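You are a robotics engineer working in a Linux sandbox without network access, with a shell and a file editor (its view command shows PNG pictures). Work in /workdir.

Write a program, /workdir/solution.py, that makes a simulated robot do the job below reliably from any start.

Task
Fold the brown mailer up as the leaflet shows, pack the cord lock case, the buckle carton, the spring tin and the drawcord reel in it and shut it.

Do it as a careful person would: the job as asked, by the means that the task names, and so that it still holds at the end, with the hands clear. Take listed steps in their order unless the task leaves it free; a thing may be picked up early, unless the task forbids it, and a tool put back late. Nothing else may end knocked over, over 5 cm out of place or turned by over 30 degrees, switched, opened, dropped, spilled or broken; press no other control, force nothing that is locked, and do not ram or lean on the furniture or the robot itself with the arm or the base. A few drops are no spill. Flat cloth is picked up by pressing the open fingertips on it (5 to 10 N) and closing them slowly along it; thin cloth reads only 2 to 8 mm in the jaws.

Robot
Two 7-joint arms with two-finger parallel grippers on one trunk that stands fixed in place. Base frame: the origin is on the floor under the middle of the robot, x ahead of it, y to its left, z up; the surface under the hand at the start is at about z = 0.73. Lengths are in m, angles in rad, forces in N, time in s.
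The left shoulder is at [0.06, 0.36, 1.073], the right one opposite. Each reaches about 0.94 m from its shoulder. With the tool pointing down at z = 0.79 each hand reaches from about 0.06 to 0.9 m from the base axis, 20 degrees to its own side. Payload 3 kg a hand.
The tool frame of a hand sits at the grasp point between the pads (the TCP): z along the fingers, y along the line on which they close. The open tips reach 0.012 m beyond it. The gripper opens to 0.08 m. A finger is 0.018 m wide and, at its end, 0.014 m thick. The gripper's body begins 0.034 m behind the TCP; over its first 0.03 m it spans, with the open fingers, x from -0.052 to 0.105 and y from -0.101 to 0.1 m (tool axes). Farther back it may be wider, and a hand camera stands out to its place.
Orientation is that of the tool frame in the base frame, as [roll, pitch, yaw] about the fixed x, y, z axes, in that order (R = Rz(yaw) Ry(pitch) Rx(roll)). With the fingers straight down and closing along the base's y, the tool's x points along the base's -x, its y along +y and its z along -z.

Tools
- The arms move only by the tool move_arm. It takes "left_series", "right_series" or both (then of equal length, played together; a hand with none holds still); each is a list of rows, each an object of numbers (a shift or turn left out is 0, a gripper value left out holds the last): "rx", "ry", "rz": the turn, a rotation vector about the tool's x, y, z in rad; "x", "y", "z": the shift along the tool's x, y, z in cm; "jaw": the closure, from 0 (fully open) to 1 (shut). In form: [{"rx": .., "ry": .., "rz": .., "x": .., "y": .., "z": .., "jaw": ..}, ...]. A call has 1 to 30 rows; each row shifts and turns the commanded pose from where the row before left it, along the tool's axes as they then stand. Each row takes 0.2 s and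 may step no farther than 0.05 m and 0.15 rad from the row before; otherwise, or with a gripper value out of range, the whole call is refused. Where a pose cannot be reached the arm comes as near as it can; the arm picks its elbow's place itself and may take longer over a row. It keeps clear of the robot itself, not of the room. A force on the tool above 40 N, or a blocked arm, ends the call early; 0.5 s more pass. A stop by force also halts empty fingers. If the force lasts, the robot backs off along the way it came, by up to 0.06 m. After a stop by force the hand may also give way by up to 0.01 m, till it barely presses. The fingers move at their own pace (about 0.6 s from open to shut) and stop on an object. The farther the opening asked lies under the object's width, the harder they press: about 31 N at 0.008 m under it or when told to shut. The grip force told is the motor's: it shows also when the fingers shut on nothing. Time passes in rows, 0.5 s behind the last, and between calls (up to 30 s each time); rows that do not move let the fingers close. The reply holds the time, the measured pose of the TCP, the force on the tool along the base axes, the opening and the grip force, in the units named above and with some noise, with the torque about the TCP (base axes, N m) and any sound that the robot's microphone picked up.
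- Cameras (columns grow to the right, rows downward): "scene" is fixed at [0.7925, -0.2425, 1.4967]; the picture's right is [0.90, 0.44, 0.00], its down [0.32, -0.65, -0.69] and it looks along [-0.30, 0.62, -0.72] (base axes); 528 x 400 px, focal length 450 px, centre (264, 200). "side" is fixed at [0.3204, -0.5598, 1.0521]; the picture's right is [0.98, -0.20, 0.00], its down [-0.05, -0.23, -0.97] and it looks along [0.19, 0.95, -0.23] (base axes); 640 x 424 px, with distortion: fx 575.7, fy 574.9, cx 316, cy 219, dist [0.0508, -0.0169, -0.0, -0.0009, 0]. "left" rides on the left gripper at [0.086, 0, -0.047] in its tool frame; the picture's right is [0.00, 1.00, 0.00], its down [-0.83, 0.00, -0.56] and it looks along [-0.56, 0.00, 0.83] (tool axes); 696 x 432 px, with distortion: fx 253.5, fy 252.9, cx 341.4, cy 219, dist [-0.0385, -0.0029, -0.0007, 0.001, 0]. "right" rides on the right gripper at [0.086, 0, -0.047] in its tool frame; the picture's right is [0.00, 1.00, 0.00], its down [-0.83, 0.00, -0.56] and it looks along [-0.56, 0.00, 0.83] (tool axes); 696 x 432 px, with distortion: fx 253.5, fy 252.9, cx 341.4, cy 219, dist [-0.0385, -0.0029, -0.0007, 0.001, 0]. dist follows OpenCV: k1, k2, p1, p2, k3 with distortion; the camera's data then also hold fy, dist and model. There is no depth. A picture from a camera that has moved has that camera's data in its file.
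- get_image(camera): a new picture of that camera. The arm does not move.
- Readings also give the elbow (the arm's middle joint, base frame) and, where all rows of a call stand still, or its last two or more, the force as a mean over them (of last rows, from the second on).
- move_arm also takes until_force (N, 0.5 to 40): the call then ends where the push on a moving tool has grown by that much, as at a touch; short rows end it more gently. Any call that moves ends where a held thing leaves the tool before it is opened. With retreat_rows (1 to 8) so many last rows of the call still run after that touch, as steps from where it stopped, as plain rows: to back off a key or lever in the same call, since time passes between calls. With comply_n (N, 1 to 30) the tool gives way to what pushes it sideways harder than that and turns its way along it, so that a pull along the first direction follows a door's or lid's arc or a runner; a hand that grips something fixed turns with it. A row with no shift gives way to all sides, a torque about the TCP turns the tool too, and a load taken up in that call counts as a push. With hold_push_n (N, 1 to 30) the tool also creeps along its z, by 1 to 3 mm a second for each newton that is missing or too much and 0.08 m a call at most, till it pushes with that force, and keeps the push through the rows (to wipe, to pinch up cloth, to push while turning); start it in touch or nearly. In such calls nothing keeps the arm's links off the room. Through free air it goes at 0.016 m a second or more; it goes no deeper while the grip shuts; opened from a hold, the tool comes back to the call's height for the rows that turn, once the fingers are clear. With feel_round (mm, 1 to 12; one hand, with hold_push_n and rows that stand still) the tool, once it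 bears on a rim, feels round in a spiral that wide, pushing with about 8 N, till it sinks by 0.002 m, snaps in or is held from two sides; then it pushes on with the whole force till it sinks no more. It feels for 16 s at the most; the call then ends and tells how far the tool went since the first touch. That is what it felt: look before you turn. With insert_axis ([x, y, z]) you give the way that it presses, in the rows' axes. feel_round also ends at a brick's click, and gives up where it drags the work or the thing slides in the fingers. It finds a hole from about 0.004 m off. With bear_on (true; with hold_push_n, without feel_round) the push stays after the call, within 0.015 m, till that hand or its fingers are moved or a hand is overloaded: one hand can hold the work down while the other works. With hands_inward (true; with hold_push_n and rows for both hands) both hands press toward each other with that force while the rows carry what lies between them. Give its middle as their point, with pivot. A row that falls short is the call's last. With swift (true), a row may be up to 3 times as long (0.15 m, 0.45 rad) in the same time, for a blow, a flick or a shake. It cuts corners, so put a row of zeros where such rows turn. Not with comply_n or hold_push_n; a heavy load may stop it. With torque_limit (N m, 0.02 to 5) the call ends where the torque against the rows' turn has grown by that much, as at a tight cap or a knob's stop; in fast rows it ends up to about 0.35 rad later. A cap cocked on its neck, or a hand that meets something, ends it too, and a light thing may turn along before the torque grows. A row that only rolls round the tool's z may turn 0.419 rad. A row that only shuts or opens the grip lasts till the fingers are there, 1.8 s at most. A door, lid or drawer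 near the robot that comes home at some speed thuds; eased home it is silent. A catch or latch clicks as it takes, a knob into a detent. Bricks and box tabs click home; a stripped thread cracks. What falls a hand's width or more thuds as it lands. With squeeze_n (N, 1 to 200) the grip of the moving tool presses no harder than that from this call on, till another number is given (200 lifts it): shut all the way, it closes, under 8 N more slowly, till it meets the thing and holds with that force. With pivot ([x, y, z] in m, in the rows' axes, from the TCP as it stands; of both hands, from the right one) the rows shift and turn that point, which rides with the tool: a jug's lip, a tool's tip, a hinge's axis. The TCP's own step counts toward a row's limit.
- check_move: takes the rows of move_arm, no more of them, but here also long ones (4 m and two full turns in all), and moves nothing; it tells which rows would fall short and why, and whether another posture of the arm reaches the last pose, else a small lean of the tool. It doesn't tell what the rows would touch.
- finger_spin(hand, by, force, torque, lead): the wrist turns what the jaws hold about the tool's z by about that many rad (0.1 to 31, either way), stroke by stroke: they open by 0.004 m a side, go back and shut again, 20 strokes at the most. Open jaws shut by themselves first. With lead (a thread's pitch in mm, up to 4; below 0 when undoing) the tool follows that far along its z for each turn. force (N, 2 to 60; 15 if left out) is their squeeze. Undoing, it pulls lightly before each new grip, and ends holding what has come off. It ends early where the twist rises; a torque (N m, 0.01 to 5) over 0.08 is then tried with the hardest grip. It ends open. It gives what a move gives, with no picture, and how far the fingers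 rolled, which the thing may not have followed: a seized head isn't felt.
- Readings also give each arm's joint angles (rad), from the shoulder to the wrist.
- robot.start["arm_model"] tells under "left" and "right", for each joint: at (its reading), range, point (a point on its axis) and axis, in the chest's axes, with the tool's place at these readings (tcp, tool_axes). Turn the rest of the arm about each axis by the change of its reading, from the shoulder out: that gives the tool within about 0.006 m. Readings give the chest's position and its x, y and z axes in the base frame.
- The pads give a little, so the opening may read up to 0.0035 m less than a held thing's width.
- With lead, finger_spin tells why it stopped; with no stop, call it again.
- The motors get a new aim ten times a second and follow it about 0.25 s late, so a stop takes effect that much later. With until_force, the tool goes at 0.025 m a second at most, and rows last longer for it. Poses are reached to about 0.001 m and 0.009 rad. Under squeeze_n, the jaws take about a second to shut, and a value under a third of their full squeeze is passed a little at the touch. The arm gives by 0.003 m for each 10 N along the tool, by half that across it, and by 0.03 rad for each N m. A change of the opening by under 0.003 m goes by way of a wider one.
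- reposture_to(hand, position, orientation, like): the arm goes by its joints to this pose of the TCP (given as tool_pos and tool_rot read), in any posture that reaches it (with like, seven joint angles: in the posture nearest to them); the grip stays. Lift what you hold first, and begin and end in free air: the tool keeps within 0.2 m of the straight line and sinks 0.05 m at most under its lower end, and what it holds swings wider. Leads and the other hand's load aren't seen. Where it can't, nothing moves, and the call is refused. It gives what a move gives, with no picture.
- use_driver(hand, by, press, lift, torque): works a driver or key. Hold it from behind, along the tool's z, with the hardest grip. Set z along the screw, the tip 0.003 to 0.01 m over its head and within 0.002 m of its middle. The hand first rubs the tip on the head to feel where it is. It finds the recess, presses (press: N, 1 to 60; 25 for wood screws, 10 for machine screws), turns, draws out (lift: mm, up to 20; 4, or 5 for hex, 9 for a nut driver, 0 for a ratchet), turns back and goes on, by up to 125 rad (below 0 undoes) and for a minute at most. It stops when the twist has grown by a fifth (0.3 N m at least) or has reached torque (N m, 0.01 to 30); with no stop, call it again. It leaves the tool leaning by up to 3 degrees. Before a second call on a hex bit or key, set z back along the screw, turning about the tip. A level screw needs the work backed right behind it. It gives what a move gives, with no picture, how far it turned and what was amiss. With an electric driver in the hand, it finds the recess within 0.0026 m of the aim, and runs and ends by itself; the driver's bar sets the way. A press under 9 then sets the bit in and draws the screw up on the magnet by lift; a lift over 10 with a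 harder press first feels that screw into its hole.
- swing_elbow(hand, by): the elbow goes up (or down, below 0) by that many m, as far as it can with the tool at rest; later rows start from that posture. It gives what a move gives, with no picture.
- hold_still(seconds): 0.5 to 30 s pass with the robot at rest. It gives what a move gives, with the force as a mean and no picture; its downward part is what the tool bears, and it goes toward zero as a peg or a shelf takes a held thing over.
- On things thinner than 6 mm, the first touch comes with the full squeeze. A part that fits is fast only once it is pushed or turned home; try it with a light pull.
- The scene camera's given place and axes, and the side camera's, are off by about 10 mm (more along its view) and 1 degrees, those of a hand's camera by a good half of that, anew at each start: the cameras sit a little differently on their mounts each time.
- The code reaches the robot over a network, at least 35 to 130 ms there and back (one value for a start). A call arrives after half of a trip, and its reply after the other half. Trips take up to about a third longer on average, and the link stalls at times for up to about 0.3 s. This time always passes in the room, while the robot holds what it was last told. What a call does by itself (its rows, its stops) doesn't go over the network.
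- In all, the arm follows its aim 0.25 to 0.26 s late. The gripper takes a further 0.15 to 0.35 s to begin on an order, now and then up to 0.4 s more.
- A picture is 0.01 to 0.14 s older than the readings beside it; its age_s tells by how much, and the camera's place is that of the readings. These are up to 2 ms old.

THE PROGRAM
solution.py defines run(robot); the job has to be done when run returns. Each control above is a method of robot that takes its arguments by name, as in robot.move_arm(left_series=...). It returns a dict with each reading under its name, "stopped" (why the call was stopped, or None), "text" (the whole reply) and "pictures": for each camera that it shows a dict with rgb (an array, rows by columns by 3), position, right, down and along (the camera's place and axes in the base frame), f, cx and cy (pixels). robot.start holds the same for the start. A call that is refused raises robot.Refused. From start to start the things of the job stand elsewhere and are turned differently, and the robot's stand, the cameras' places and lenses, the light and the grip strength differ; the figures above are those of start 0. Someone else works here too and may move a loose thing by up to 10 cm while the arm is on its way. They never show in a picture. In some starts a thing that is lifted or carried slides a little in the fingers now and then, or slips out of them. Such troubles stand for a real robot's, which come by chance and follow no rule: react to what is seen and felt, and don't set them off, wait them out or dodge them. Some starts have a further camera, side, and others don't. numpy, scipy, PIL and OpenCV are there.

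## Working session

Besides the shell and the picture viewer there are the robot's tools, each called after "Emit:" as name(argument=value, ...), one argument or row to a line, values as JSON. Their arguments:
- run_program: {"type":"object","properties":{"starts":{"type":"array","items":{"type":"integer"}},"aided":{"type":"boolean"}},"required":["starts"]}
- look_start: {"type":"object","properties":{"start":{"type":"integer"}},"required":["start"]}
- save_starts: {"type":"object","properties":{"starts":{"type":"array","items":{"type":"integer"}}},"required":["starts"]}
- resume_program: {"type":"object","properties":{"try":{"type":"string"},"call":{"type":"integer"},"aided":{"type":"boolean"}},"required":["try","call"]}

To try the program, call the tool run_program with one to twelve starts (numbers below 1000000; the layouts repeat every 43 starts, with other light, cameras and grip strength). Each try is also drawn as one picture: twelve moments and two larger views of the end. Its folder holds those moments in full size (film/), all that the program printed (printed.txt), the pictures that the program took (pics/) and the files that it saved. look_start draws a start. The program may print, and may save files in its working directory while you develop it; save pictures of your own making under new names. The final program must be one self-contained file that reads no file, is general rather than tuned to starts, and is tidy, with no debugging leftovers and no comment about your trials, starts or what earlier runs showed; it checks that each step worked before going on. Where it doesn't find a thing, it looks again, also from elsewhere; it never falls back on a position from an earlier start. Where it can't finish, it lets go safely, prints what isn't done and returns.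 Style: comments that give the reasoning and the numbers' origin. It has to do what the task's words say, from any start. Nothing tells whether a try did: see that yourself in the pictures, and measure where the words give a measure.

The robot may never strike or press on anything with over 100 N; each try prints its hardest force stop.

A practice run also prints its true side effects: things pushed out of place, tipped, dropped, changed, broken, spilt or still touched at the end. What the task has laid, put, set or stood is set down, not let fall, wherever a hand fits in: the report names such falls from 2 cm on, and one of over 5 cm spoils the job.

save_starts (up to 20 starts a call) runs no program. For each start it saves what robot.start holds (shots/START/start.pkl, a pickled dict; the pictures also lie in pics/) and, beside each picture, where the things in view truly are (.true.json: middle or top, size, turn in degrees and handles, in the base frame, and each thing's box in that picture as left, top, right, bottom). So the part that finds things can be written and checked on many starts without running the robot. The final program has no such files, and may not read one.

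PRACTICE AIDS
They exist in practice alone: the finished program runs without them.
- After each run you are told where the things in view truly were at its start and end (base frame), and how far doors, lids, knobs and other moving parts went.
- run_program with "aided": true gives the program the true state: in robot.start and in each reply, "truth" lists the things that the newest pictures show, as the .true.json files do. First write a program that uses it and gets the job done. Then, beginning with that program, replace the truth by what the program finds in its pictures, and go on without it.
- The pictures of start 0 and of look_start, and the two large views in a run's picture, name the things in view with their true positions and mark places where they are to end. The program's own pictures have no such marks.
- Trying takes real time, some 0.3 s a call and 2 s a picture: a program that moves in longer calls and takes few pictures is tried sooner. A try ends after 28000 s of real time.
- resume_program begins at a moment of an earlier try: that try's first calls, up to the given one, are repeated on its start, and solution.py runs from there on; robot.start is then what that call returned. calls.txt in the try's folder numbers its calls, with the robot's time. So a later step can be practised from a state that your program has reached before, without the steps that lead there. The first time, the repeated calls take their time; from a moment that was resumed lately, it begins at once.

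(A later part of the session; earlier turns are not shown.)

Emit:
run_program(
  starts=[199,180,191,177,172,176,192,193,197,174,205,201],
  aided=true,
)

```text
start 199: the program ran to its end; ended at 776 s after 412 calls; force stops 3, the hardest at 40 N; side effects: none; picture: runs/076_start199/film.png
truly, at the start (base frame, m): brown mailer middle [0.461, 0.129, 0.731], turned -147.0 degrees; cord lock case middle [0.576, 0.405, 0.741], turned 103.0 degrees; brown mailer inside top [0.463, 0.125, 0.733], turned -147.0 degrees; buckle carton middle [0.705, 0.43, 0.74], turned -157.0 degrees; spring tin middle [0.438, 0.526, 0.74], turned 109.0 degrees; drawcord reel middle [0.464, 0.341, 0.74], turned 166.0 degrees; brown mailer back wall middle [0.507, 0.057, 0.731], turned to -0.0 degrees (shut 90.0, open 0.0); brown mailer right back ear middle [0.41, -0.003, 0.731], turned to 0.0 degrees (shut 90.0, open 0.0); brown mailer lid middle [0.551, -0.013, 0.731], turned to -0.0 degrees (shut 90.0, open 0.0); brown mailer right lid wing middle [0.465, -0.069, 0.731], turned to 0.0 degrees (shut 90.0, open 0.0); brown mailer right outer wall middle [0.358, 0.063, 0.731], turned to -0.0 degrees (shut 90.0, open 0.0); brown mailer left back ear middle [0.602, 0.12, 0.731], turned to 0.0 degrees (shut 90.0, open 0.0); brown mailer right wall top middle [0.331, 0.045, 0.731], turned to 0.0 degrees (shut 90.0, open 0.0); brown mailer left lid wing middle [0.639, 0.042, 0.731], turned to 0.0 degrees (shut 90.0, open 0.0); brown mailer tuck flap middle [0.594, -0.079, 0.731], turned to -0.0 degrees (shut 90.0, open 0.0); brown mailer front wall middle [0.416, 0.199, 0.731], turned to 0.0 degrees (shut 90.0, open 0.0)
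truly, at the end (base frame, m): brown mailer middle [0.482, 0.083, 0.731], turned -90.0 degrees; cord lock case middle [0.509, 0.105, 0.744], turned -90.0 degrees; brown mailer inside top [0.486, 0.083, 0.733], turned -90.0 degrees; buckle carton middle [0.459, 0.043, 0.743], turned -90.0 degrees; spring tin middle [0.509, 0.045, 0.743], turned 25.0 degrees; drawcord reel middle [0.458, 0.116, 0.743], turned 46.0 degrees; brown mailer left wall top middle [0.482, 0.174, 0.789], turned to 91.1 degrees (shut 90.0, open 0.0); brown mailer right wall top middle [0.481, -0.007, 0.789], turned to 93.5 degrees (shut 90.0, open 0.0); brown mailer right lid wing middle [0.485, 0.002, 0.767], turned to 92.8 degrees (shut 90.0, open 0.0); brown mailer left lid wing middle [0.486, 0.164, 0.767], turned to 93.7 degrees (shut 90.0, open 0.0); brown mailer right outer wall middle [0.481, -0.01, 0.761], turned to 89.5 degrees (shut 90.0, open 0.0); brown mailer left outer wall middle [0.482, 0.177, 0.761], turned to 89.5 degrees (shut 90.0, open 0.0); brown mailer left inner wall middle [0.482, 0.17, 0.761], turned to 88.2 degrees (shut 90.0, open 0.0); brown mailer right inner wall middle [0.481, -0.003, 0.761], turned to 85.7 degrees (shut 90.0, open 0.0); brown mailer left front ear middle [0.451, 0.174, 0.759], turned to 89.5 degrees (shut 90.0, open 0.0); brown mailer right front ear middle [0.45, -0.007, 0.759], turned to 89.5 degrees (shut 90.0, open 0.0)
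truly, parts that move: brown mailer back wall turns from 90 (shut) to 0 (open) degrees: -0 at the start, -0.1 to 91.3 on the way, 88 at the end; brown mailer right back ear turns from 90 (shut) to 0 (open) degrees: 0 at the start, 0 to 145.6 on the way, 89.5 at the end; brown mailer lid turns from 90 (shut) to 0 (open) degrees: -0 at the start, -2.8 to 93.7 on the way, 93.6 at the end; brown mailer right lid wing turns from 90 (shut) to 0 (open) degrees: 0 at the start, -1.8 to 172 on the way, 92.8 at the end; brown mailer right outer wall turns from 90 (shut) to 0 (open) degrees: -0 at the start, -0.1 to 91.3 on the way, 89.5 at the end; brown mailer left back ear turns from 90 (shut) to 0 (open) degrees: 0 at the start, -0.1 to 146.4 on the way, 89.5 at the end; brown mailer right wall top turns from 90 (shut) to 0 (open) degrees: 0 at the start, -0.4 to 95.1 on the way, 93.5 at the end; brown mailer left lid wing turns from 90 (shut) to 0 (open) degrees: 0 at the start, -3.1 to 172 on the way, 93.7 at the end
[412] === end t=776 real 657 B=88? rbe=90? L=94? rW=93 rO=90

start 180: the program ran to its end; ended at 775 s after 398 calls; force stops 1, the hardest at 45 N; side effects: none; picture: runs/076_start180/film.png
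truly, at the start (base frame, m): brown mailer middle [0.415, 0.18, 0.731], turned -114.0 degrees; cord lock case middle [0.704, 0.323, 0.741], turned 119.0 degrees; brown mailer inside top [0.419, 0.178, 0.733], turned -114.0 degrees; buckle carton middle [0.596, 0.391, 0.74], turned 163.0 degrees; spring tin middle [0.559, 0.487, 0.74], turned -5.0 degrees; drawcord reel middle [0.634, 0.507, 0.74], turned 32.0 degrees; brown mailer back wall middle [0.493, 0.145, 0.731], turned to -0.0 degrees (shut 90.0, open 0.0); brown mailer right back ear middle [0.444, 0.041, 0.731], turned to 0.0 degrees (shut 90.0, open 0.0); brown mailer left inner wall middle [0.492, 0.35, 0.731], turned to 0.0 degrees (shut 90.0, open 0.0); brown mailer right lid wing middle [0.526, 0.016, 0.731], turned to 0.0 degrees (shut 90.0, open 0.0); brown mailer left front ear middle [0.387, 0.318, 0.731], turned to -0.0 degrees (shut 90.0, open 0.0); brown mailer lid middle [0.568, 0.111, 0.731], turned to -0.0 degrees (shut 90.0, open 0.0); brown mailer left wall top middle [0.479, 0.321, 0.731], turned to 0.0 degrees (shut 90.0, open 0.0); brown mailer right outer wall middle [0.365, 0.068, 0.731], turned to -0.0 degrees (shut 90.0, open 0.0); brown mailer right wall top middle [0.352, 0.039, 0.731], turned to 0.0 degrees (shut 90.0, open 0.0); brown mailer left outer wall middle [0.466, 0.291, 0.731], turned to -0.0 degrees (shut 90.0, open 0.0)
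truly, at the end (base frame, m): brown mailer middle [0.481, 0.088, 0.731], turned -88.0 degrees; cord lock case middle [0.507, 0.11, 0.744], turned -88.0 degrees; brown mailer inside top [0.485, 0.088, 0.733], turned -88.0 degrees; buckle carton middle [0.459, 0.047, 0.743], turned -88.0 degrees; spring tin middle [0.509, 0.047, 0.743], turned -89.0 degrees; drawcord reel middle [0.455, 0.12, 0.743], turned -26.0 degrees; brown mailer left wall top middle [0.479, 0.179, 0.79], turned to 88.5 degrees (shut 90.0, open 0.0); brown mailer right wall top middle [0.484, -0.002, 0.79], turned to 86.6 degrees (shut 90.0, open 0.0); brown mailer left lid wing middle [0.484, 0.169, 0.768], turned to 94.0 degrees (shut 90.0, open 0.0); brown mailer left outer wall middle [0.479, 0.182, 0.761], turned to 89.5 degrees (shut 90.0, open 0.0); brown mailer left inner wall middle [0.479, 0.175, 0.761], turned to 90.8 degrees (shut 90.0, open 0.0); brown mailer left back ear middle [0.512, 0.179, 0.761], turned to 89.4 degrees (shut 90.0, open 0.0); brown mailer right lid wing middle [0.489, 0.009, 0.768], turned to 96.2 degrees (shut 90.0, open 0.0); brown mailer left front ear middle [0.447, 0.178, 0.76], turned to 89.5 degrees (shut 90.0, open 0.0); brown mailer right outer wall middle [0.484, -0.005, 0.761], turned to 89.5 degrees (shut 90.0, open 0.0); brown mailer right inner wall middle [0.484, 0.002, 0.761], turned to 92.6 degrees (shut 90.0, open 0.0)
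truly, parts that move: brown mailer back wall turns from 90 (shut) to 0 (open) degrees: -0 at the start, -0.1 to 91.3 on the way, 85.4 at the end; brown mailer right back ear turns from 90 (shut) to 0 (open) degrees: 0 at the start, 0 to 146.6 on the way, 89.5 at the end; brown mailer left inner wall turns from 90 (shut) to 0 (open) degrees: 0 at the start, -0.2 to 105.5 on the way, 90.8 at the end; brown mailer right lid wing turns from 90 (shut) to 0 (open) degrees: 0 at the start, -1.6 to 172 on the way, 96.2 at the end; brown mailer left front ear turns from 90 (shut) to 0 (open) degrees: -0 at the start, -0 to 90.5 on the way, 89.5 at the end; brown mailer lid turns from 90 (shut) to 0 (open) degrees: -0 at the start, -3.3 to 94.9 on the way, 94.8 at the end; brown mailer left wall top turns from 90 (shut) to 0 (open) degrees: 0 at the start, 0 to 91.9 on the way, 88.5 at the end; brown mailer right outer wall turns from 90 (shut) to 0 (open) degrees: -0 at the start, -0 to 91.5 on the way, 89.5 at the end
[398] === end t=774 real 683 B=85? rbe=90? lI=91 rW=96 lfe=9

start 191: the program ran to its end; ended at 764 s after 405 calls; force stops 1, the hardest at 40 N; side effects: none; picture: runs/076_start191/film.png
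truly, at the start (base frame, m): brown mailer middle [0.561, 0.145, 0.731], turned -144.0 degrees; cord lock case middle [0.465, 0.301, 0.741], turned 65.0 degrees; brown mailer inside top [0.563, 0.142, 0.733], turned -144.0 degrees; buckle carton middle [0.482, 0.435, 0.74], turned -161.0 degrees; spring tin middle [0.508, 0.574, 0.74], turned 131.0 degrees; drawcord reel middle [0.777, 0.516, 0.74], turned -62.0 degrees; brown mailer right outer wall middle [0.461, 0.074, 0.731], turned to -0.0 degrees (shut 90.0, open 0.0); brown mailer right wall top middle [0.435, 0.055, 0.731], turned to 0.0 degrees (shut 90.0, open 0.0); brown mailer right back ear middle [0.517, 0.011, 0.731], turned to 0.0 degrees (shut 90.0, open 0.0); brown mailer right inner wall middle [0.409, 0.036, 0.731], turned to 0.0 degrees (shut 90.0, open 0.0); brown mailer right front ear middle [0.42, 0.146, 0.731], turned to -0.0 degrees (shut 90.0, open 0.0); brown mailer back wall middle [0.61, 0.076, 0.731], turned to -0.0 degrees (shut 90.0, open 0.0); brown mailer right lid wing middle [0.575, -0.052, 0.731], turned to 0.0 degrees (shut 90.0, open 0.0); brown mailer front wall middle [0.512, 0.214, 0.731], turned to 0.0 degrees (shut 90.0, open 0.0); brown mailer lid middle [0.659, 0.009, 0.731], turned to -0.0 degrees (shut 90.0, open 0.0); liner ring middle [0.525, -0.165, 0.75], turned -90.0 degrees
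truly, at the end (base frame, m): brown mailer middle [0.476, 0.136, 0.732], turned -87.0 degrees; cord lock case middle [0.502, 0.159, 0.744], turned 93.0 degrees; brown mailer inside top [0.48, 0.137, 0.733], turned -87.0 degrees; buckle carton middle [0.454, 0.094, 0.743], turned -87.0 degrees; spring tin middle [0.505, 0.092, 0.743], turned 52.0 degrees; drawcord reel middle [0.449, 0.166, 0.744], turned 1.0 degrees; brown mailer left wall top middle [0.47, 0.226, 0.789], turned to 95.0 degrees (shut 90.0, open 0.0); brown mailer right wall top middle [0.481, 0.046, 0.79], turned to 83.1 degrees (shut 90.0, open 0.0); brown mailer left lid wing middle [0.474, 0.216, 0.768], turned to 95.9 degrees (shut 90.0, open 0.0); brown mailer left outer wall middle [0.47, 0.23, 0.761], turned to 89.5 degrees (shut 90.0, open 0.0); brown mailer left back ear middle [0.503, 0.228, 0.76], turned to 89.5 degrees (shut 90.0, open 0.0); brown mailer left inner wall middle [0.471, 0.223, 0.76], turned to 85.1 degrees (shut 90.0, open 0.0); brown mailer right lid wing middle [0.484, 0.056, 0.768], turned to 93.1 degrees (shut 90.0, open 0.0); brown mailer left front ear middle [0.439, 0.224, 0.76], turned to 89.5 degrees (shut 90.0, open 0.0); brown mailer right outer wall middle [0.481, 0.043, 0.761], turned to 89.5 degrees (shut 90.0, open 0.0); brown mailer right inner wall middle [0.481, 0.05, 0.762], turned to 96.2 degrees (shut 90.0, open 0.0)
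truly, parts that move: brown mailer right outer wall turns from 90 (shut) to 0 (open) degrees: -0 at the start, -0 to 91.9 on the way, 89.5 at the end; brown mailer right wall top turns from 90 (shut) to 0 (open) degrees: 0 at the start, -0.5 to 98 on the way, 83.1 at the end; brown mailer right back ear turns from 90 (shut) to 0 (open) degrees: 0 at the start, 0 to 144.9 on the way, 89.5 at the end; brown mailer right inner wall turns from 90 (shut) to 0 (open) degrees: 0 at the start, 0 to 108 on the way, 96.2 at the end; brown mailer right front ear turns from 90 (shut) to 0 (open) degrees: -0 at the start, -0 to 94.2 on the way, 89.5 at the end; brown mailer back wall turns from 90 (shut) to 0 (open) degrees: -0 at the start, -0.1 to 91.3 on the way, 87.6 at the end; brown mailer right lid wing turns from 90 (shut) to 0 (open) degrees: 0 at the start, -1.6 to 172 on the way, 93.1 at the end; brown mailer front wall turns from 90 (shut) to 0 (open) degrees: 0 at the start, 0 to 124.4 on the way, 89.2 at the end
[405] === end t=763 real 629 rO=90 rP=83 rbe=90? rI=96 rfe=9

start 177: the program ran to its end; ended at 798 s after 439 calls; force stops 1, the hardest at 40 N; side effects: none; picture: runs/076_start177/film.png
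truly, at the start (base frame, m): brown mailer middle [0.419, 0.108, 0.731], turned -68.0 degrees; cord lock case middle [0.624, 0.379, 0.741], turned -35.0 degrees; brown mailer inside top [0.423, 0.11, 0.733], turned -68.0 degrees; buckle carton middle [0.571, 0.492, 0.74], turned 54.0 degrees; spring tin middle [0.387, 0.368, 0.74], turned 53.0 degrees; drawcord reel middle [0.531, 0.365, 0.74], turned 25.0 degrees; brown mailer right outer wall middle [0.466, -0.005, 0.731], turned to -0.0 degrees (shut 90.0, open 0.0); brown mailer right back ear middle [0.54, 0.034, 0.731], turned to 0.0 degrees (shut 90.0, open 0.0); brown mailer right wall top middle [0.479, -0.035, 0.731], turned to 0.0 degrees (shut 90.0, open 0.0); brown mailer right inner wall middle [0.491, -0.064, 0.731], turned to 0.0 degrees (shut 90.0, open 0.0); brown mailer back wall middle [0.498, 0.141, 0.731], turned to -0.0 degrees (shut 90.0, open 0.0); brown mailer right front ear middle [0.386, -0.029, 0.731], turned to -0.0 degrees (shut 90.0, open 0.0); brown mailer right lid wing middle [0.614, 0.077, 0.731], turned to 0.0 degrees (shut 90.0, open 0.0); brown mailer front wall middle [0.342, 0.076, 0.731], turned to 0.0 degrees (shut 90.0, open 0.0); brown mailer lid middle [0.574, 0.172, 0.731], turned to -0.0 degrees (shut 90.0, open 0.0); liner ring middle [0.425, -0.165, 0.75], turned -90.0 degrees
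truly, at the end (base frame, m): brown mailer middle [0.495, 0.131, 0.731], turned -92.0 degrees; cord lock case middle [0.524, 0.151, 0.744], turned 88.0 degrees; brown mailer inside top [0.499, 0.131, 0.733], turned -92.0 degrees; buckle carton middle [0.471, 0.091, 0.743], turned 88.0 degrees; spring tin middle [0.521, 0.086, 0.743], turned 138.0 degrees; drawcord reel middle [0.47, 0.165, 0.743], turned 68.0 degrees; brown mailer left wall top middle [0.498, 0.221, 0.79], turned to 88.6 degrees (shut 90.0, open 0.0); brown mailer right wall top middle [0.492, 0.041, 0.79], turned to 79.8 degrees (shut 90.0, open 0.0); brown mailer left lid wing middle [0.504, 0.212, 0.768], turned to 93.3 degrees (shut 90.0, open 0.0); brown mailer left outer wall middle [0.498, 0.225, 0.761], turned to 89.5 degrees (shut 90.0, open 0.0); brown mailer right lid wing middle [0.498, 0.051, 0.768], turned to 95.0 degrees (shut 90.0, open 0.0); brown mailer right outer wall middle [0.492, 0.038, 0.761], turned to 89.6 degrees (shut 90.0, open 0.0); brown mailer left front ear middle [0.467, 0.222, 0.759], turned to 89.5 degrees (shut 90.0, open 0.0); brown mailer left inner wall middle [0.498, 0.218, 0.761], turned to 90.7 degrees (shut 90.0, open 0.0); brown mailer right inner wall middle [0.492, 0.045, 0.762], turned to 99.4 degrees (shut 90.0, open 0.0); brown mailer right front ear middle [0.461, 0.042, 0.759], turned to 89.5 degrees (shut 90.0, open 0.0)
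truly, parts that move: brown mailer right outer wall turns from 90 (shut) to 0 (open) degrees: -0 at the start, -0.4 to 91 on the way, 89.6 at the end; brown mailer right back ear turns from 90 (shut) to 0 (open) degrees: 0 at the start, 0 to 144.8 on the way, 89.5 at the end; brown mailer right wall top turns from 90 (shut) to 0 (open) degrees: 0 at the start, -0.5 to 96.3 on the way, 79.8 at the end; brown mailer right inner wall turns from 90 (shut) to 0 (open) degrees: 0 at the start, 0 to 111.1 on the way, 99.4 at the end; brown mailer back wall turns from 90 (shut) to 0 (open) degrees: -0 at the start, -0 to 91.3 on the way, 85 at the end; brown mailer right front ear turns from 90 (shut) to 0 (open) degrees: -0 at the start, -0 to 92.2 on the way, 89.5 at the end; brown mailer right lid wing turns from 90 (shut) to 0 (open) degrees: 0 at the start, -1.8 to 172 on the way, 95 at the end; brown mailer front wall turns from 90 (shut) to 0 (open) degrees: 0 at the start, 0 to 123.9 on the way, 89.4 at the end
[439] === end t=798 real 678 rO=90 rbe=90? rP=80 rI=99 B=85?

start 172: the program ran to its end; ended at 731 s after 384 calls; force stops 0; side effects: none; picture: runs/076_start172/film.png
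truly, at the start (base frame, m): brown mailer middle [0.448, 0.131, 0.731], turned -64.0 degrees; cord lock case middle [0.448, 0.426, 0.741], turned 75.0 degrees; brown mailer inside top [0.451, 0.133, 0.733], turned -64.0 degrees; buckle carton middle [0.6, 0.409, 0.74], turned -19.0 degrees; spring tin middle [0.742, 0.546, 0.74], turned 11.0 degrees; drawcord reel middle [0.36, 0.527, 0.74], turned 147.0 degrees; brown mailer right wall top middle [0.515, -0.008, 0.731], turned to 0.0 degrees (shut 90.0, open 0.0); brown mailer right back ear middle [0.572, 0.065, 0.731], turned to 0.0 degrees (shut 90.0, open 0.0); brown mailer right outer wall middle [0.501, 0.021, 0.731], turned to -0.0 degrees (shut 90.0, open 0.0); brown mailer right inner wall middle [0.529, -0.037, 0.731], turned to 0.0 degrees (shut 90.0, open 0.0); brown mailer right lid wing middle [0.644, 0.112, 0.731], turned to 0.0 degrees (shut 90.0, open 0.0); brown mailer right front ear middle [0.422, -0.008, 0.731], turned to -0.0 degrees (shut 90.0, open 0.0); brown mailer back wall middle [0.524, 0.168, 0.731], turned to -0.0 degrees (shut 90.0, open 0.0); liner ring middle [0.475, -0.165, 0.75], turned -90.0 degrees; brown mailer lid middle [0.598, 0.204, 0.731], turned to -0.0 degrees (shut 90.0, open 0.0); brown mailer front wall middle [0.372, 0.095, 0.731], turned to 0.0 degrees (shut 90.0, open 0.0)
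truly, at the end (base frame, m): brown mailer middle [0.481, 0.144, 0.731], turned -88.0 degrees; cord lock case middle [0.509, 0.167, 0.744], turned -87.0 degrees; brown mailer inside top [0.485, 0.144, 0.733], turned -88.0 degrees; buckle carton middle [0.458, 0.103, 0.743], turned 93.0 degrees; spring tin middle [0.511, 0.104, 0.743], turned -103.0 degrees; drawcord reel middle [0.454, 0.176, 0.743], turned 179.0 degrees; brown mailer left wall top middle [0.477, 0.234, 0.789], turned to 93.4 degrees (shut 90.0, open 0.0); brown mailer right wall top middle [0.485, 0.053, 0.79], turned to 81.9 degrees (shut 90.0, open 0.0); brown mailer left lid wing middle [0.481, 0.224, 0.767], turned to 94.2 degrees (shut 90.0, open 0.0); brown mailer left outer wall middle [0.477, 0.237, 0.761], turned to 89.5 degrees (shut 90.0, open 0.0); brown mailer left inner wall middle [0.477, 0.23, 0.761], turned to 85.9 degrees (shut 90.0, open 0.0); brown mailer left back ear middle [0.509, 0.235, 0.76], turned to 89.5 degrees (shut 90.0, open 0.0); brown mailer left front ear middle [0.446, 0.232, 0.759], turned to 89.5 degrees (shut 90.0, open 0.0); brown mailer right lid wing middle [0.487, 0.064, 0.767], turned to 95.0 degrees (shut 90.0, open 0.0); liner ring middle [0.475, -0.165, 0.75], turned -90.0 degrees; brown mailer right outer wall middle [0.485, 0.05, 0.761], turned to 89.6 degrees (shut 90.0, open 0.0)
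truly, parts that move: brown mailer right wall top turns from 90 (shut) to 0 (open) degrees: 0 at the start, -0.5 to 98.3 on the way, 81.9 at the end; brown mailer right back ear turns from 90 (shut) to 0 (open) degrees: 0 at the start, 0 to 145.4 on the way, 89.5 at the end; brown mailer right outer wall turns from 90 (shut) to 0 (open) degrees: -0 at the start, -0 to 91.2 on the way, 89.6 at the end; brown mailer right inner wall turns from 90 (shut) to 0 (open) degrees: 0 at the start, 0 to 111.3 on the way, 97.3 at the end; brown mailer right lid wing turns from 90 (shut) to 0 (open) degrees: 0 at the start, -1.5 to 172 on the way, 95 at the end; brown mailer right front ear turns from 90 (shut) to 0 (open) degrees: -0 at the start, -0 to 92.7 on the way, 89.5 at the end; brown mailer back wall turns from 90 (shut) to 0 (open) degrees: -0 at the start, -0 to 91.3 on the way, 88 at the end; brown mailer lid turns from 90 (shut) to 0 (open) degrees: -0 at the start, -0.8 to 93 on the way, 93 at the end
[384] === end t=730 real 618 rP=82 rbe=90? rO=90 rI=97? rW=9

start 176: the program ran to its end; ended at 707 s after 372 calls; force stops 0; side effects: none; picture: runs/076_start176/film.png
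truly, at the start (base frame, m): brown mailer middle [0.5, 0.119, 0.731], turned -157.0 degrees; cord lock case middle [0.672, 0.325, 0.741], turned -88.0 degrees; brown mailer inside top [0.501, 0.115, 0.733], turned -157.0 degrees; buckle carton middle [0.426, 0.284, 0.74], turned 79.0 degrees; spring tin middle [0.731, 0.405, 0.74], turned -178.0 degrees; drawcord reel middle [0.593, 0.369, 0.74], turned 145.0 degrees; brown mailer left lid wing middle [0.661, 0.004, 0.731], turned to 0.0 degrees (shut 90.0, open 0.0); brown mailer left back ear middle [0.637, 0.087, 0.731], turned to 0.0 degrees (shut 90.0, open 0.0); brown mailer lid middle [0.565, -0.035, 0.731], turned to -0.0 degrees (shut 90.0, open 0.0); brown mailer back wall middle [0.533, 0.041, 0.731], turned to -0.0 degrees (shut 90.0, open 0.0); brown mailer tuck flap middle [0.596, -0.108, 0.731], turned to -0.0 degrees (shut 90.0, open 0.0); brown mailer left outer wall middle [0.612, 0.167, 0.731], turned to -0.0 degrees (shut 90.0, open 0.0); brown mailer left wall top middle [0.642, 0.179, 0.731], turned to 0.0 degrees (shut 90.0, open 0.0); mailer leaflet middle [0.906, 0.04, 0.863], turned -90.0 degrees; brown mailer right lid wing middle [0.47, -0.076, 0.731], turned to 0.0 degrees (shut 90.0, open 0.0); brown mailer left inner wall middle [0.671, 0.192, 0.731], turned to 0.0 degrees (shut 90.0, open 0.0)
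truly, at the end (base frame, m): brown mailer middle [0.485, 0.04, 0.731], turned -90.0 degrees; cord lock case middle [0.511, 0.062, 0.744], turned 91.0 degrees; brown mailer inside top [0.489, 0.04, 0.733], turned -90.0 degrees; buckle carton middle [0.464, -0.001, 0.743], turned 91.0 degrees; spring tin middle [0.513, -0.004, 0.743], turned -110.0 degrees; drawcord reel middle [0.459, 0.073, 0.743], turned -124.0 degrees; brown mailer left wall top middle [0.484, 0.13, 0.79], turned to 89.9 degrees (shut 90.0, open 0.0); brown mailer right wall top middle [0.485, -0.051, 0.789], turned to 92.7 degrees (shut 90.0, open 0.0); brown mailer left lid wing middle [0.488, 0.12, 0.767], turned to 93.8 degrees (shut 90.0, open 0.0); brown mailer left outer wall middle [0.484, 0.133, 0.761], turned to 89.5 degrees (shut 90.0, open 0.0); brown mailer left inner wall middle [0.484, 0.126, 0.761], turned to 89.4 degrees (shut 90.0, open 0.0); brown mailer left back ear middle [0.516, 0.13, 0.76], turned to 89.5 degrees (shut 90.0, open 0.0); brown mailer left front ear middle [0.452, 0.13, 0.759], turned to 89.5 degrees (shut 90.0, open 0.0); brown mailer right lid wing middle [0.49, -0.041, 0.767], turned to 93.6 degrees (shut 90.0, open 0.0); brown mailer right outer wall middle [0.485, -0.054, 0.761], turned to 89.5 degrees (shut 90.0, open 0.0); brown mailer right inner wall middle [0.485, -0.047, 0.761], turned to 86.6 degrees (shut 90.0, open 0.0)
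truly, parts that move: brown mailer left lid wing turns from 90 (shut) to 0 (open) degrees: 0 at the start, -1.5 to 172 on the way, 93.8 at the end; brown mailer left back ear turns from 90 (shut) to 0 (open) degrees: 0 at the start, 0 to 146.5 on the way, 89.5 at the end; brown mailer lid turns from 90 (shut) to 0 (open) degrees: -0 at the start, -2.1 to 94.5 on the way, 94.5 at the end; brown mailer back wall turns from 90 (shut) to 0 (open) degrees: -0 at the start, -0.1 to 91.3 on the way, 86.9 at the end; brown mailer tuck flap turns from 90 (shut) to 0 (open) degrees: -0 at the start, -1.3 to 108.5 on the way, 84.6 at the end; brown mailer left outer wall turns from 90 (shut) to 0 (open) degrees: -0 at the start, -0 to 90.4 on the way, 89.5 at the end; brown mailer left wall top turns from 90 (shut) to 0 (open) degrees: 0 at the start, 0 to 90 on the way, 89.9 at the end; brown mailer right lid wing turns from 90 (shut) to 0 (open) degrees: 0 at the start, -1.9 to 172 on the way, 93.6 at the end
[372] === end t=707 real 600 lW=94 lbe=90 L=94? B=87? T=85?

start 192: the program ran to its end; ended at 781 s after 410 calls; force stops 0; side effects: none; picture: runs/076_start192/film.png
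truly, at the start (base frame, m): brown mailer middle [0.464, 0.171, 0.731], turned -118.0 degrees; cord lock case middle [0.429, 0.438, 0.741], turned -10.0 degrees; brown mailer inside top [0.467, 0.169, 0.733], turned -118.0 degrees; buckle carton middle [0.587, 0.532, 0.74], turned 15.0 degrees; spring tin middle [0.337, 0.357, 0.74], turned 50.0 degrees; drawcord reel middle [0.507, 0.45, 0.74], turned 107.0 degrees; brown mailer right back ear middle [0.483, 0.031, 0.731], turned to 0.0 degrees (shut 90.0, open 0.0); brown mailer right outer wall middle [0.406, 0.063, 0.731], turned to -0.0 degrees (shut 90.0, open 0.0); brown mailer back wall middle [0.538, 0.131, 0.731], turned to -0.0 degrees (shut 90.0, open 0.0); brown mailer right wall top middle [0.391, 0.034, 0.731], turned to 0.0 degrees (shut 90.0, open 0.0); brown mailer right lid wing middle [0.563, 0.0, 0.731], turned to 0.0 degrees (shut 90.0, open 0.0); brown mailer right inner wall middle [0.375, 0.006, 0.731], turned to 0.0 degrees (shut 90.0, open 0.0); brown mailer lid middle [0.611, 0.091, 0.731], turned to -0.0 degrees (shut 90.0, open 0.0); brown mailer right front ear middle [0.336, 0.109, 0.731], turned to -0.0 degrees (shut 90.0, open 0.0); brown mailer front wall middle [0.39, 0.211, 0.731], turned to 0.0 degrees (shut 90.0, open 0.0); brown mailer tuck flap middle [0.681, 0.054, 0.731], turned to -0.0 degrees (shut 90.0, open 0.0)
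truly, at the end (base frame, m): brown mailer middle [0.474, 0.139, 0.731], turned -90.0 degrees; cord lock case middle [0.502, 0.16, 0.744], turned 90.0 degrees; brown mailer inside top [0.478, 0.139, 0.733], turned -90.0 degrees; buckle carton middle [0.452, 0.099, 0.743], turned -90.0 degrees; spring tin middle [0.501, 0.094, 0.743], turned 69.0 degrees; drawcord reel middle [0.448, 0.171, 0.743], turned 137.0 degrees; brown mailer left wall top middle [0.474, 0.229, 0.79], turned to 89.8 degrees (shut 90.0, open 0.0); brown mailer right wall top middle [0.474, 0.049, 0.79], turned to 82.4 degrees (shut 90.0, open 0.0); brown mailer left lid wing middle [0.48, 0.22, 0.768], turned to 93.5 degrees (shut 90.0, open 0.0); brown mailer left outer wall middle [0.474, 0.232, 0.761], turned to 89.5 degrees (shut 90.0, open 0.0); brown mailer left back ear middle [0.507, 0.229, 0.761], turned to 89.4 degrees (shut 90.0, open 0.0); brown mailer left inner wall middle [0.474, 0.225, 0.761], turned to 89.5 degrees (shut 90.0, open 0.0); brown mailer right lid wing middle [0.48, 0.059, 0.768], turned to 95.8 degrees (shut 90.0, open 0.0); brown mailer right outer wall middle [0.474, 0.045, 0.761], turned to 89.5 degrees (shut 90.0, open 0.0); brown mailer left front ear middle [0.442, 0.229, 0.76], turned to 89.5 degrees (shut 90.0, open 0.0); brown mailer right inner wall middle [0.474, 0.052, 0.762], turned to 96.8 degrees (shut 90.0, open 0.0)
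truly, parts that move: brown mailer right back ear turns from 90 (shut) to 0 (open) degrees: 0 at the start, 0 to 144.3 on the way, 89.5 at the end; brown mailer right outer wall turns from 90 (shut) to 0 (open) degrees: -0 at the start, -0 to 91.7 on the way, 89.5 at the end; brown mailer back wall turns from 90 (shut) to 0 (open) degrees: -0 at the start, -0.1 to 91.3 on the way, 84.8 at the end; brown mailer right wall top turns from 90 (shut) to 0 (open) degrees: 0 at the start, -0.5 to 98.3 on the way, 82.4 at the end; brown mailer right lid wing turns from 90 (shut) to 0 (open) degrees: 0 at the start, -1.4 to 172 on the way, 95.8 at the end; brown mailer right inner wall turns from 90 (shut) to 0 (open) degrees: 0 at the start, 0 to 109.4 on the way, 96.8 at the end; brown mailer lid turns from 90 (shut) to 0 (open) degrees: -0 at the start, -0 to 95.2 on the way, 95.1 at the end; brown mailer right front ear turns from 90 (shut) to 0 (open) degrees: -0 at the start, -0 to 93.8 on the way, 89.5 at the end
[410] === end t=781 real 675 rbe=90? rO=90 B=85? rP=82 rW=96

start 193: the program ran to its end; ended at 699 s after 365 calls; force stops 0; side effects: none; picture: runs/076_start193/film.png
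truly, at the start (base frame, m): brown mailer middle [0.497, 0.201, 0.731], turned -149.0 degrees; cord lock case middle [0.688, 0.492, 0.741], turned -38.0 degrees; brown mailer inside top [0.499, 0.198, 0.733], turned -149.0 degrees; buckle carton middle [0.588, 0.514, 0.74], turned 35.0 degrees; spring tin middle [0.555, 0.43, 0.74], turned -42.0 degrees; drawcord reel middle [0.384, 0.467, 0.74], turned 173.0 degrees; brown mailer right back ear middle [0.441, 0.072, 0.731], turned to 0.0 degrees (shut 90.0, open 0.0); brown mailer right lid wing middle [0.494, 0.004, 0.731], turned to 0.0 degrees (shut 90.0, open 0.0); brown mailer back wall middle [0.54, 0.129, 0.731], turned to -0.0 degrees (shut 90.0, open 0.0); brown mailer lid middle [0.582, 0.057, 0.731], turned to -0.0 degrees (shut 90.0, open 0.0); brown mailer right outer wall middle [0.391, 0.139, 0.731], turned to -0.0 degrees (shut 90.0, open 0.0); brown mailer right wall top middle [0.364, 0.122, 0.731], turned to 0.0 degrees (shut 90.0, open 0.0); brown mailer right inner wall middle [0.336, 0.106, 0.731], turned to 0.0 degrees (shut 90.0, open 0.0); brown mailer tuck flap middle [0.623, -0.011, 0.731], turned to -0.0 degrees (shut 90.0, open 0.0); brown mailer right front ear middle [0.356, 0.215, 0.731], turned to -0.0 degrees (shut 90.0, open 0.0); brown mailer left back ear middle [0.637, 0.188, 0.731], turned to 0.0 degrees (shut 90.0, open 0.0)
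truly, at the end (base frame, m): brown mailer middle [0.477, 0.087, 0.731], turned -90.0 degrees; cord lock case middle [0.507, 0.109, 0.744], turned -90.0 degrees; brown mailer inside top [0.481, 0.087, 0.733], turned -90.0 degrees; buckle carton middle [0.457, 0.047, 0.743], turned -90.0 degrees; spring tin middle [0.505, 0.042, 0.743], turned 25.0 degrees; drawcord reel middle [0.453, 0.121, 0.743], turned -157.0 degrees; brown mailer left wall top middle [0.478, 0.178, 0.79], turned to 88.2 degrees (shut 90.0, open 0.0); brown mailer right wall top middle [0.476, -0.003, 0.79], turned to 88.7 degrees (shut 90.0, open 0.0); brown mailer left lid wing middle [0.48, 0.168, 0.768], turned to 94.8 degrees (shut 90.0, open 0.0); brown mailer left outer wall middle [0.478, 0.181, 0.761], turned to 89.5 degrees (shut 90.0, open 0.0); brown mailer right lid wing middle [0.479, 0.007, 0.768], turned to 94.9 degrees (shut 90.0, open 0.0); brown mailer left inner wall middle [0.478, 0.174, 0.761], turned to 91.1 degrees (shut 90.0, open 0.0); brown mailer right outer wall middle [0.476, -0.006, 0.761], turned to 89.5 degrees (shut 90.0, open 0.0); brown mailer left back ear middle [0.51, 0.177, 0.76], turned to 89.5 degrees (shut 90.0, open 0.0); brown mailer left front ear middle [0.446, 0.178, 0.76], turned to 89.5 degrees (shut 90.0, open 0.0); brown mailer right inner wall middle [0.476, 0.001, 0.761], turned to 90.6 degrees (shut 90.0, open 0.0)
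truly, parts that move: brown mailer right back ear turns from 90 (shut) to 0 (open) degrees: 0 at the start, 0 to 144.4 on the way, 89.5 at the end; brown mailer right lid wing turns from 90 (shut) to 0 (open) degrees: 0 at the start, -1 to 172 on the way, 94.9 at the end; brown mailer back wall turns from 90 (shut) to 0 (open) degrees: -0 at the start, -0.1 to 91.3 on the way, 88.1 at the end; brown mailer lid turns from 90 (shut) to 0 (open) degrees: -0 at the start, -1.8 to 92.2 on the way, 92.2 at the end; brown mailer right outer wall turns from 90 (shut) to 0 (open) degrees: -0 at the start, -0.1 to 92 on the way, 89.5 at the end; brown mailer right wall top turns from 90 (shut) to 0 (open) degrees: 0 at the start, -0.4 to 98.2 on the way, 88.7 at the end; brown mailer right inner wall turns from 90 (shut) to 0 (open) degrees: 0 at the start, 0 to 109.4 on the way, 90.6 at the end; brown mailer tuck flap turns from 90 (shut) to 0 (open) degrees: -0 at the start, -1.8 to 109.3 on the way, 87 at the end
[365] === end t=699 real 606 rbe=90? rW=95 B=88? L=92? rO=90

start 197: the program ran to its end; ended at 666 s after 336 calls; force stops 2, the hardest at 41 N; side effects: none; picture: runs/076_start197/film.png
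truly, at the start (base frame, m): brown mailer middle [0.576, 0.192, 0.731], turned -145.0 degrees; cord lock case middle [0.604, 0.434, 0.741], turned 59.0 degrees; brown mailer inside top [0.579, 0.189, 0.733], turned -145.0 degrees; buckle carton middle [0.492, 0.437, 0.74], turned -101.0 degrees; spring tin middle [0.669, 0.526, 0.74], turned -33.0 degrees; drawcord reel middle [0.418, 0.452, 0.74], turned 98.0 degrees; brown mailer right back ear middle [0.529, 0.059, 0.731], turned to 0.0 degrees (shut 90.0, open 0.0); brown mailer right wall top middle [0.449, 0.104, 0.731], turned to 0.0 degrees (shut 90.0, open 0.0); brown mailer right inner wall middle [0.423, 0.086, 0.731], turned to 0.0 degrees (shut 90.0, open 0.0); brown mailer right outer wall middle [0.475, 0.123, 0.731], turned to -0.0 degrees (shut 90.0, open 0.0); brown mailer right lid wing middle [0.587, -0.005, 0.731], turned to 0.0 degrees (shut 90.0, open 0.0); brown mailer back wall middle [0.624, 0.122, 0.731], turned to -0.0 degrees (shut 90.0, open 0.0); brown mailer right front ear middle [0.435, 0.196, 0.731], turned to -0.0 degrees (shut 90.0, open 0.0); liner ring middle [0.525, -0.165, 0.75], turned -90.0 degrees; brown mailer lid middle [0.671, 0.054, 0.731], turned to -0.0 degrees (shut 90.0, open 0.0); brown mailer front wall middle [0.529, 0.262, 0.731], turned to 0.0 degrees (shut 90.0, open 0.0)
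truly, at the end (base frame, m): brown mailer middle [0.49, 0.121, 0.731], turned -88.0 degrees; cord lock case middle [0.604, 0.434, 0.741], turned 59.0 degrees; brown mailer inside top [0.494, 0.121, 0.733], turned -88.0 degrees; buckle carton middle [0.488, 0.434, 0.74], turned -99.0 degrees; spring tin middle [0.669, 0.526, 0.74], turned -33.0 degrees; drawcord reel middle [0.418, 0.452, 0.74], turned 98.0 degrees; brown mailer tuck flap middle [0.585, 0.124, 0.919], turned to 0.5 degrees (shut 90.0, open 0.0); brown mailer left lid wing middle [0.568, 0.227, 0.841], turned to -1.4 degrees (shut 90.0, open 0.0); brown mailer right lid wing middle [0.574, 0.02, 0.841], turned to -1.1 degrees (shut 90.0, open 0.0); brown mailer lid middle [0.57, 0.123, 0.841], turned to 4.2 degrees (shut 90.0, open 0.0); brown mailer right inner wall middle [0.494, 0.017, 0.8], turned to 65.5 degrees (shut 90.0, open 0.0); brown mailer right wall top middle [0.494, -0.007, 0.782], turned to 29.5 degrees (shut 90.0, open 0.0); brown mailer left inner wall middle [0.485, 0.285, 0.792], turned to 0.7 degrees (shut 90.0, open 0.0); brown mailer right front ear middle [0.446, 0.021, 0.766], turned to 69.7 degrees (shut 90.0, open 0.0); brown mailer left back ear middle [0.527, 0.219, 0.764], turned to 73.1 degrees (shut 90.0, open 0.0); brown mailer left wall top middle [0.486, 0.261, 0.771], turned to 0.5 degrees (shut 90.0, open 0.0)
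truly, parts that move: brown mailer right back ear turns from 90 (shut) to 0 (open) degrees: 0 at the start, 0 to 142.5 on the way, 79.1 at the end; brown mailer right wall top turns from 90 (shut) to 0 (open) degrees: 0 at the start, -0.5 to 52.1 on the way, 29.5 at the end; brown mailer right inner wall turns from 90 (shut) to 0 (open) degrees: 0 at the start, 0 to 112.3 on the way, 65.5 at the end; brown mailer right outer wall turns from 90 (shut) to 0 (open) degrees: -0 at the start, -0.5 to 94.5 on the way, 53.8 at the end; brown mailer right lid wing turns from 90 (shut) to 0 (open) degrees: 0 at the start, -1.5 to 1.2 on the way, -1.1 at the end; brown mailer back wall turns from 90 (shut) to 0 (open) degrees: -0 at the start, -0 to 80.5 on the way, 75.2 at the end; brown mailer right front ear turns from 90 (shut) to 0 (open) degrees: -0 at the start, -0 to 106.5 on the way, 69.7 at the end; brown mailer lid turns from 90 (shut) to 0 (open) degrees: -0 at the start, -0 to 15.1 on the way, 4.2 at the end
[336] === end t=666 real 589 rbe=79? rP=30 rI=66 rO=54? B=75

start 174: the program ran to its end; ended at 725 s after 389 calls; force stops 0; side effects: none; picture: runs/076_start174/film.png
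truly, at the start (base frame, m): brown mailer middle [0.51, 0.026, 0.731], turned -126.0 degrees; cord lock case middle [0.656, 0.269, 0.741], turned 107.0 degrees; brown mailer inside top [0.513, 0.023, 0.733], turned -126.0 degrees; buckle carton middle [0.695, 0.405, 0.74], turned 92.0 degrees; spring tin middle [0.697, 0.487, 0.74], turned -139.0 degrees; drawcord reel middle [0.482, 0.315, 0.74], turned 57.0 degrees; brown mailer back wall middle [0.578, -0.024, 0.731], turned to -0.0 degrees (shut 90.0, open 0.0); brown mailer front wall middle [0.442, 0.075, 0.731], turned to 0.0 degrees (shut 90.0, open 0.0); brown mailer left outer wall middle [0.582, 0.125, 0.731], turned to -0.0 degrees (shut 90.0, open 0.0); brown mailer right outer wall middle [0.438, -0.073, 0.731], turned to -0.0 degrees (shut 90.0, open 0.0); brown mailer left back ear middle [0.644, 0.069, 0.731], turned to 0.0 degrees (shut 90.0, open 0.0); brown mailer right back ear middle [0.51, -0.116, 0.731], turned to 0.0 degrees (shut 90.0, open 0.0); brown mailer left front ear middle [0.51, 0.167, 0.731], turned to -0.0 degrees (shut 90.0, open 0.0); brown mailer left wall top middle [0.601, 0.151, 0.731], turned to 0.0 degrees (shut 90.0, open 0.0); brown mailer right front ear middle [0.375, -0.018, 0.731], turned to -0.0 degrees (shut 90.0, open 0.0); brown mailer lid middle [0.645, -0.073, 0.731], turned to -0.0 degrees (shut 90.0, open 0.0)
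truly, at the end (base frame, m): brown mailer middle [0.492, 0.033, 0.731], turned -90.0 degrees; cord lock case middle [0.52, 0.055, 0.744], turned 91.0 degrees; brown mailer inside top [0.496, 0.033, 0.733], turned -90.0 degrees; buckle carton middle [0.471, -0.008, 0.743], turned 90.0 degrees; spring tin middle [0.519, -0.01, 0.743], turned -115.0 degrees; drawcord reel middle [0.468, 0.066, 0.743], turned 12.0 degrees; brown mailer left wall top middle [0.491, 0.123, 0.789], turned to 90.9 degrees (shut 90.0, open 0.0); brown mailer right wall top middle [0.493, -0.057, 0.79], turned to 89.0 degrees (shut 90.0, open 0.0); brown mailer left lid wing middle [0.495, 0.114, 0.768], turned to 93.9 degrees (shut 90.0, open 0.0); brown mailer right lid wing middle [0.496, -0.047, 0.768], turned to 95.7 degrees (shut 90.0, open 0.0); brown mailer left outer wall middle [0.491, 0.127, 0.761], turned to 89.5 degrees (shut 90.0, open 0.0); brown mailer right outer wall middle [0.493, -0.06, 0.761], turned to 89.5 degrees (shut 90.0, open 0.0); brown mailer left inner wall middle [0.491, 0.12, 0.761], turned to 88.3 degrees (shut 90.0, open 0.0); brown mailer right inner wall middle [0.493, -0.053, 0.761], turned to 90.3 degrees (shut 90.0, open 0.0); brown mailer left front ear middle [0.46, 0.123, 0.759], turned to 89.5 degrees (shut 90.0, open 0.0); brown mailer right front ear middle [0.461, -0.057, 0.759], turned to 89.5 degrees (shut 90.0, open 0.0)
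truly, parts that move: brown mailer back wall turns from 90 (shut) to 0 (open) degrees: -0 at the start, -0.1 to 91.3 on the way, 87.8 at the end; brown mailer front wall turns from 90 (shut) to 0 (open) degrees: 0 at the start, 0 to 124.7 on the way, 89.3 at the end; brown mailer left outer wall turns from 90 (shut) to 0 (open) degrees: -0 at the start, -0 to 90.4 on the way, 89.5 at the end; brown mailer right outer wall turns from 90 (shut) to 0 (open) degrees: -0 at the start, -0 to 92.3 on the way, 89.5 at the end; brown mailer left back ear turns from 90 (shut) to 0 (open) degrees: 0 at the start, -0.1 to 146.4 on the way, 89.5 at the end; brown mailer right back ear turns from 90 (shut) to 0 (open) degrees: 0 at the start, 0 to 147.5 on the way, 89.5 at the end; brown mailer left front ear turns from 90 (shut) to 0 (open) degrees: -0 at the start, -0.1 to 126.6 on the way, 89.5 at the end; brown mailer left wall top turns from 90 (shut) to 0 (open) degrees: 0 at the start, -0.2 to 91.6 on the way, 90.9 at the end
[389] === end t=725 real 617 B=88? F=89? lO=90 rO=90 lbe=90?

start 205: the program ran to its end; ended at 720 s after 363 calls; force stops 0; side effects: none; picture: runs/076_start205/film.png
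truly, at the start (base frame, m): brown mailer middle [0.571, 0.129, 0.731], turned -99.0 degrees; cord lock case middle [0.45, 0.462, 0.741], turned 117.0 degrees; brown mailer inside top [0.575, 0.128, 0.733], turned -99.0 degrees; buckle carton middle [0.74, 0.52, 0.74], turned -62.0 degrees; spring tin middle [0.596, 0.581, 0.74], turned -74.0 degrees; drawcord reel middle [0.556, 0.419, 0.74], turned -71.0 degrees; brown mailer right front ear middle [0.471, 0.028, 0.731], turned to -0.0 degrees (shut 90.0, open 0.0); brown mailer front wall middle [0.488, 0.141, 0.731], turned to 0.0 degrees (shut 90.0, open 0.0); brown mailer right outer wall middle [0.552, 0.007, 0.731], turned to -0.0 degrees (shut 90.0, open 0.0); brown mailer right wall top middle [0.548, -0.025, 0.731], turned to 0.0 degrees (shut 90.0, open 0.0); brown mailer right inner wall middle [0.543, -0.056, 0.731], turned to 0.0 degrees (shut 90.0, open 0.0); brown mailer right back ear middle [0.636, 0.003, 0.731], turned to 0.0 degrees (shut 90.0, open 0.0); brown mailer left front ear middle [0.506, 0.254, 0.731], turned to -0.0 degrees (shut 90.0, open 0.0); brown mailer back wall middle [0.655, 0.116, 0.731], turned to -0.0 degrees (shut 90.0, open 0.0); brown mailer left outer wall middle [0.589, 0.25, 0.731], turned to -0.0 degrees (shut 90.0, open 0.0); liner ring middle [0.525, -0.165, 0.75], turned -90.0 degrees
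truly, at the end (base frame, m): brown mailer middle [0.48, 0.131, 0.731], turned -90.0 degrees; cord lock case middle [0.51, 0.153, 0.744], turned 89.0 degrees; brown mailer inside top [0.484, 0.131, 0.733], turned -90.0 degrees; buckle carton middle [0.46, 0.092, 0.743], turned 89.0 degrees; spring tin middle [0.507, 0.09, 0.743], turned -35.0 degrees; drawcord reel middle [0.456, 0.164, 0.743], turned -42.0 degrees; brown mailer left wall top middle [0.481, 0.221, 0.79], turned to 88.7 degrees (shut 90.0, open 0.0); brown mailer right wall top middle [0.479, 0.041, 0.79], turned to 86.1 degrees (shut 90.0, open 0.0); brown mailer left lid wing middle [0.486, 0.212, 0.767], turned to 92.5 degrees (shut 90.0, open 0.0); brown mailer left outer wall middle [0.481, 0.225, 0.761], turned to 89.5 degrees (shut 90.0, open 0.0); brown mailer right lid wing middle [0.484, 0.051, 0.767], turned to 95.5 degrees (shut 90.0, open 0.0); brown mailer left inner wall middle [0.481, 0.218, 0.761], turned to 90.6 degrees (shut 90.0, open 0.0); brown mailer right outer wall middle [0.479, 0.038, 0.761], turned to 89.5 degrees (shut 90.0, open 0.0); brown mailer left back ear middle [0.514, 0.221, 0.761], turned to 89.4 degrees (shut 90.0, open 0.0); brown mailer left front ear middle [0.449, 0.222, 0.76], turned to 89.5 degrees (shut 90.0, open 0.0); brown mailer right inner wall middle [0.479, 0.045, 0.761], turned to 93.2 degrees (shut 90.0, open 0.0)
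truly, parts that move: brown mailer right front ear turns from 90 (shut) to 0 (open) degrees: -0 at the start, -0.5 to 97.5 on the way, 89.5 at the end; brown mailer front wall turns from 90 (shut) to 0 (open) degrees: 0 at the start, 0 to 124.1 on the way, 89 at the end; brown mailer right outer wall turns from 90 (shut) to 0 (open) degrees: -0 at the start, -0 to 93.5 on the way, 89.5 at the end; brown mailer right wall top turns from 90 (shut) to 0 (open) degrees: 0 at the start, -0.5 to 96.3 on the way, 86.1 at the end; brown mailer right inner wall turns from 90 (shut) to 0 (open) degrees: 0 at the start, 0 to 106.9 on the way, 93.2 at the end; brown mailer right back ear turns from 90 (shut) to 0 (open) degrees: 0 at the start, 0 to 142.4 on the way, 89.5 at the end; brown mailer left front ear turns from 90 (shut) to 0 (open) degrees: -0 at the start, -0 to 119.4 on the way, 89.5 at the end; brown mailer back wall turns from 90 (shut) to 0 (open) degrees: -0 at the start, -0 to 91.3 on the way, 86.3 at the end
[363] === end t=720 real 629 rfe=90? F=89? rO=90 rP=86 rI=93

start 201: the program ran to its end; ended at 754 s after 392 calls; force stops 2, the hardest at 40 N; side effects: none; picture: runs/076_start201/film.png
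truly, at the start (base frame, m): brown mailer middle [0.566, 0.079, 0.731], turned -153.0 degrees; cord lock case middle [0.704, 0.36, 0.741], turned 50.0 degrees; brown mailer inside top [0.568, 0.076, 0.733], turned -153.0 degrees; buckle carton middle [0.577, 0.421, 0.74], turned -59.0 degrees; spring tin middle [0.496, 0.293, 0.74], turned 66.0 degrees; drawcord reel middle [0.411, 0.261, 0.74], turned -16.0 degrees; brown mailer back wall middle [0.605, 0.004, 0.731], turned to -0.0 degrees (shut 90.0, open 0.0); brown mailer right back ear middle [0.503, -0.047, 0.731], turned to 0.0 degrees (shut 90.0, open 0.0); brown mailer right outer wall middle [0.457, 0.023, 0.731], turned to -0.0 degrees (shut 90.0, open 0.0); brown mailer front wall middle [0.527, 0.154, 0.731], turned to 0.0 degrees (shut 90.0, open 0.0); brown mailer right wall top middle [0.429, 0.008, 0.731], turned to 0.0 degrees (shut 90.0, open 0.0); brown mailer lid middle [0.643, -0.069, 0.731], turned to -0.0 degrees (shut 90.0, open 0.0); brown mailer right front ear middle [0.426, 0.101, 0.731], turned to -0.0 degrees (shut 90.0, open 0.0); brown mailer left back ear middle [0.706, 0.058, 0.731], turned to 0.0 degrees (shut 90.0, open 0.0); brown mailer left outer wall middle [0.675, 0.136, 0.731], turned to -0.0 degrees (shut 90.0, open 0.0); brown mailer right lid wing middle [0.552, -0.117, 0.731], turned to 0.0 degrees (shut 90.0, open 0.0)
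truly, at the end (base frame, m): brown mailer middle [0.481, 0.031, 0.731], turned -89.0 degrees; cord lock case middle [0.51, 0.054, 0.744], turned 91.0 degrees; brown mailer inside top [0.485, 0.031, 0.733], turned -89.0 degrees; buckle carton middle [0.461, -0.009, 0.743], turned 91.0 degrees; spring tin middle [0.508, -0.011, 0.743], turned -4.0 degrees; drawcord reel middle [0.456, 0.065, 0.743], turned 60.0 degrees; brown mailer left wall top middle [0.48, 0.122, 0.79], turned to 89.0 degrees (shut 90.0, open 0.0); brown mailer right wall top middle [0.482, -0.059, 0.79], turned to 85.7 degrees (shut 90.0, open 0.0); brown mailer left lid wing middle [0.485, 0.112, 0.767], turned to 94.1 degrees (shut 90.0, open 0.0); brown mailer left outer wall middle [0.479, 0.125, 0.761], turned to 89.5 degrees (shut 90.0, open 0.0); brown mailer right lid wing middle [0.488, -0.048, 0.767], turned to 95.8 degrees (shut 90.0, open 0.0); brown mailer right outer wall middle [0.482, -0.062, 0.761], turned to 89.5 degrees (shut 90.0, open 0.0); brown mailer left inner wall middle [0.48, 0.118, 0.761], turned to 90.3 degrees (shut 90.0, open 0.0); brown mailer right inner wall middle [0.482, -0.055, 0.762], turned to 93.6 degrees (shut 90.0, open 0.0); brown mailer left back ear middle [0.513, 0.122, 0.761], turned to 89.4 degrees (shut 90.0, open 0.0); brown mailer right back ear middle [0.515, -0.058, 0.761], turned to 89.4 degrees (shut 90.0, open 0.0)
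truly, parts that move: brown mailer back wall turns from 90 (shut) to 0 (open) degrees: -0 at the start, -0 to 91.3 on the way, 85.6 at the end; brown mailer right back ear turns from 90 (shut) to 0 (open) degrees: 0 at the start, 0 to 143.5 on the way, 89.4 at the end; brown mailer right outer wall turns from 90 (shut) to 0 (open) degrees: -0 at the start, -0.3 to 91.4 on the way, 89.5 at the end; brown mailer front wall turns from 90 (shut) to 0 (open) degrees: 0 at the start, 0 to 124.6 on the way, 89.3 at the end; brown mailer right wall top turns from 90 (shut) to 0 (open) degrees: 0 at the start, -0.5 to 95.7 on the way, 85.7 at the end; brown mailer lid turns from 90 (shut) to 0 (open) degrees: -0 at the start, -1.2 to 95.7 on the way, 95.7 at the end; brown mailer right front ear turns from 90 (shut) to 0 (open) degrees: -0 at the start, -0 to 93.1 on the way, 89.5 at the end; brown mailer left back ear turns from 90 (shut) to 0 (open) degrees: 0 at the start, -0.1 to 144.3 on the way, 89.4 at the end
[392] === end t=754 real 658 B=86? rbe=89 rO=90 F=89? rP=86
```

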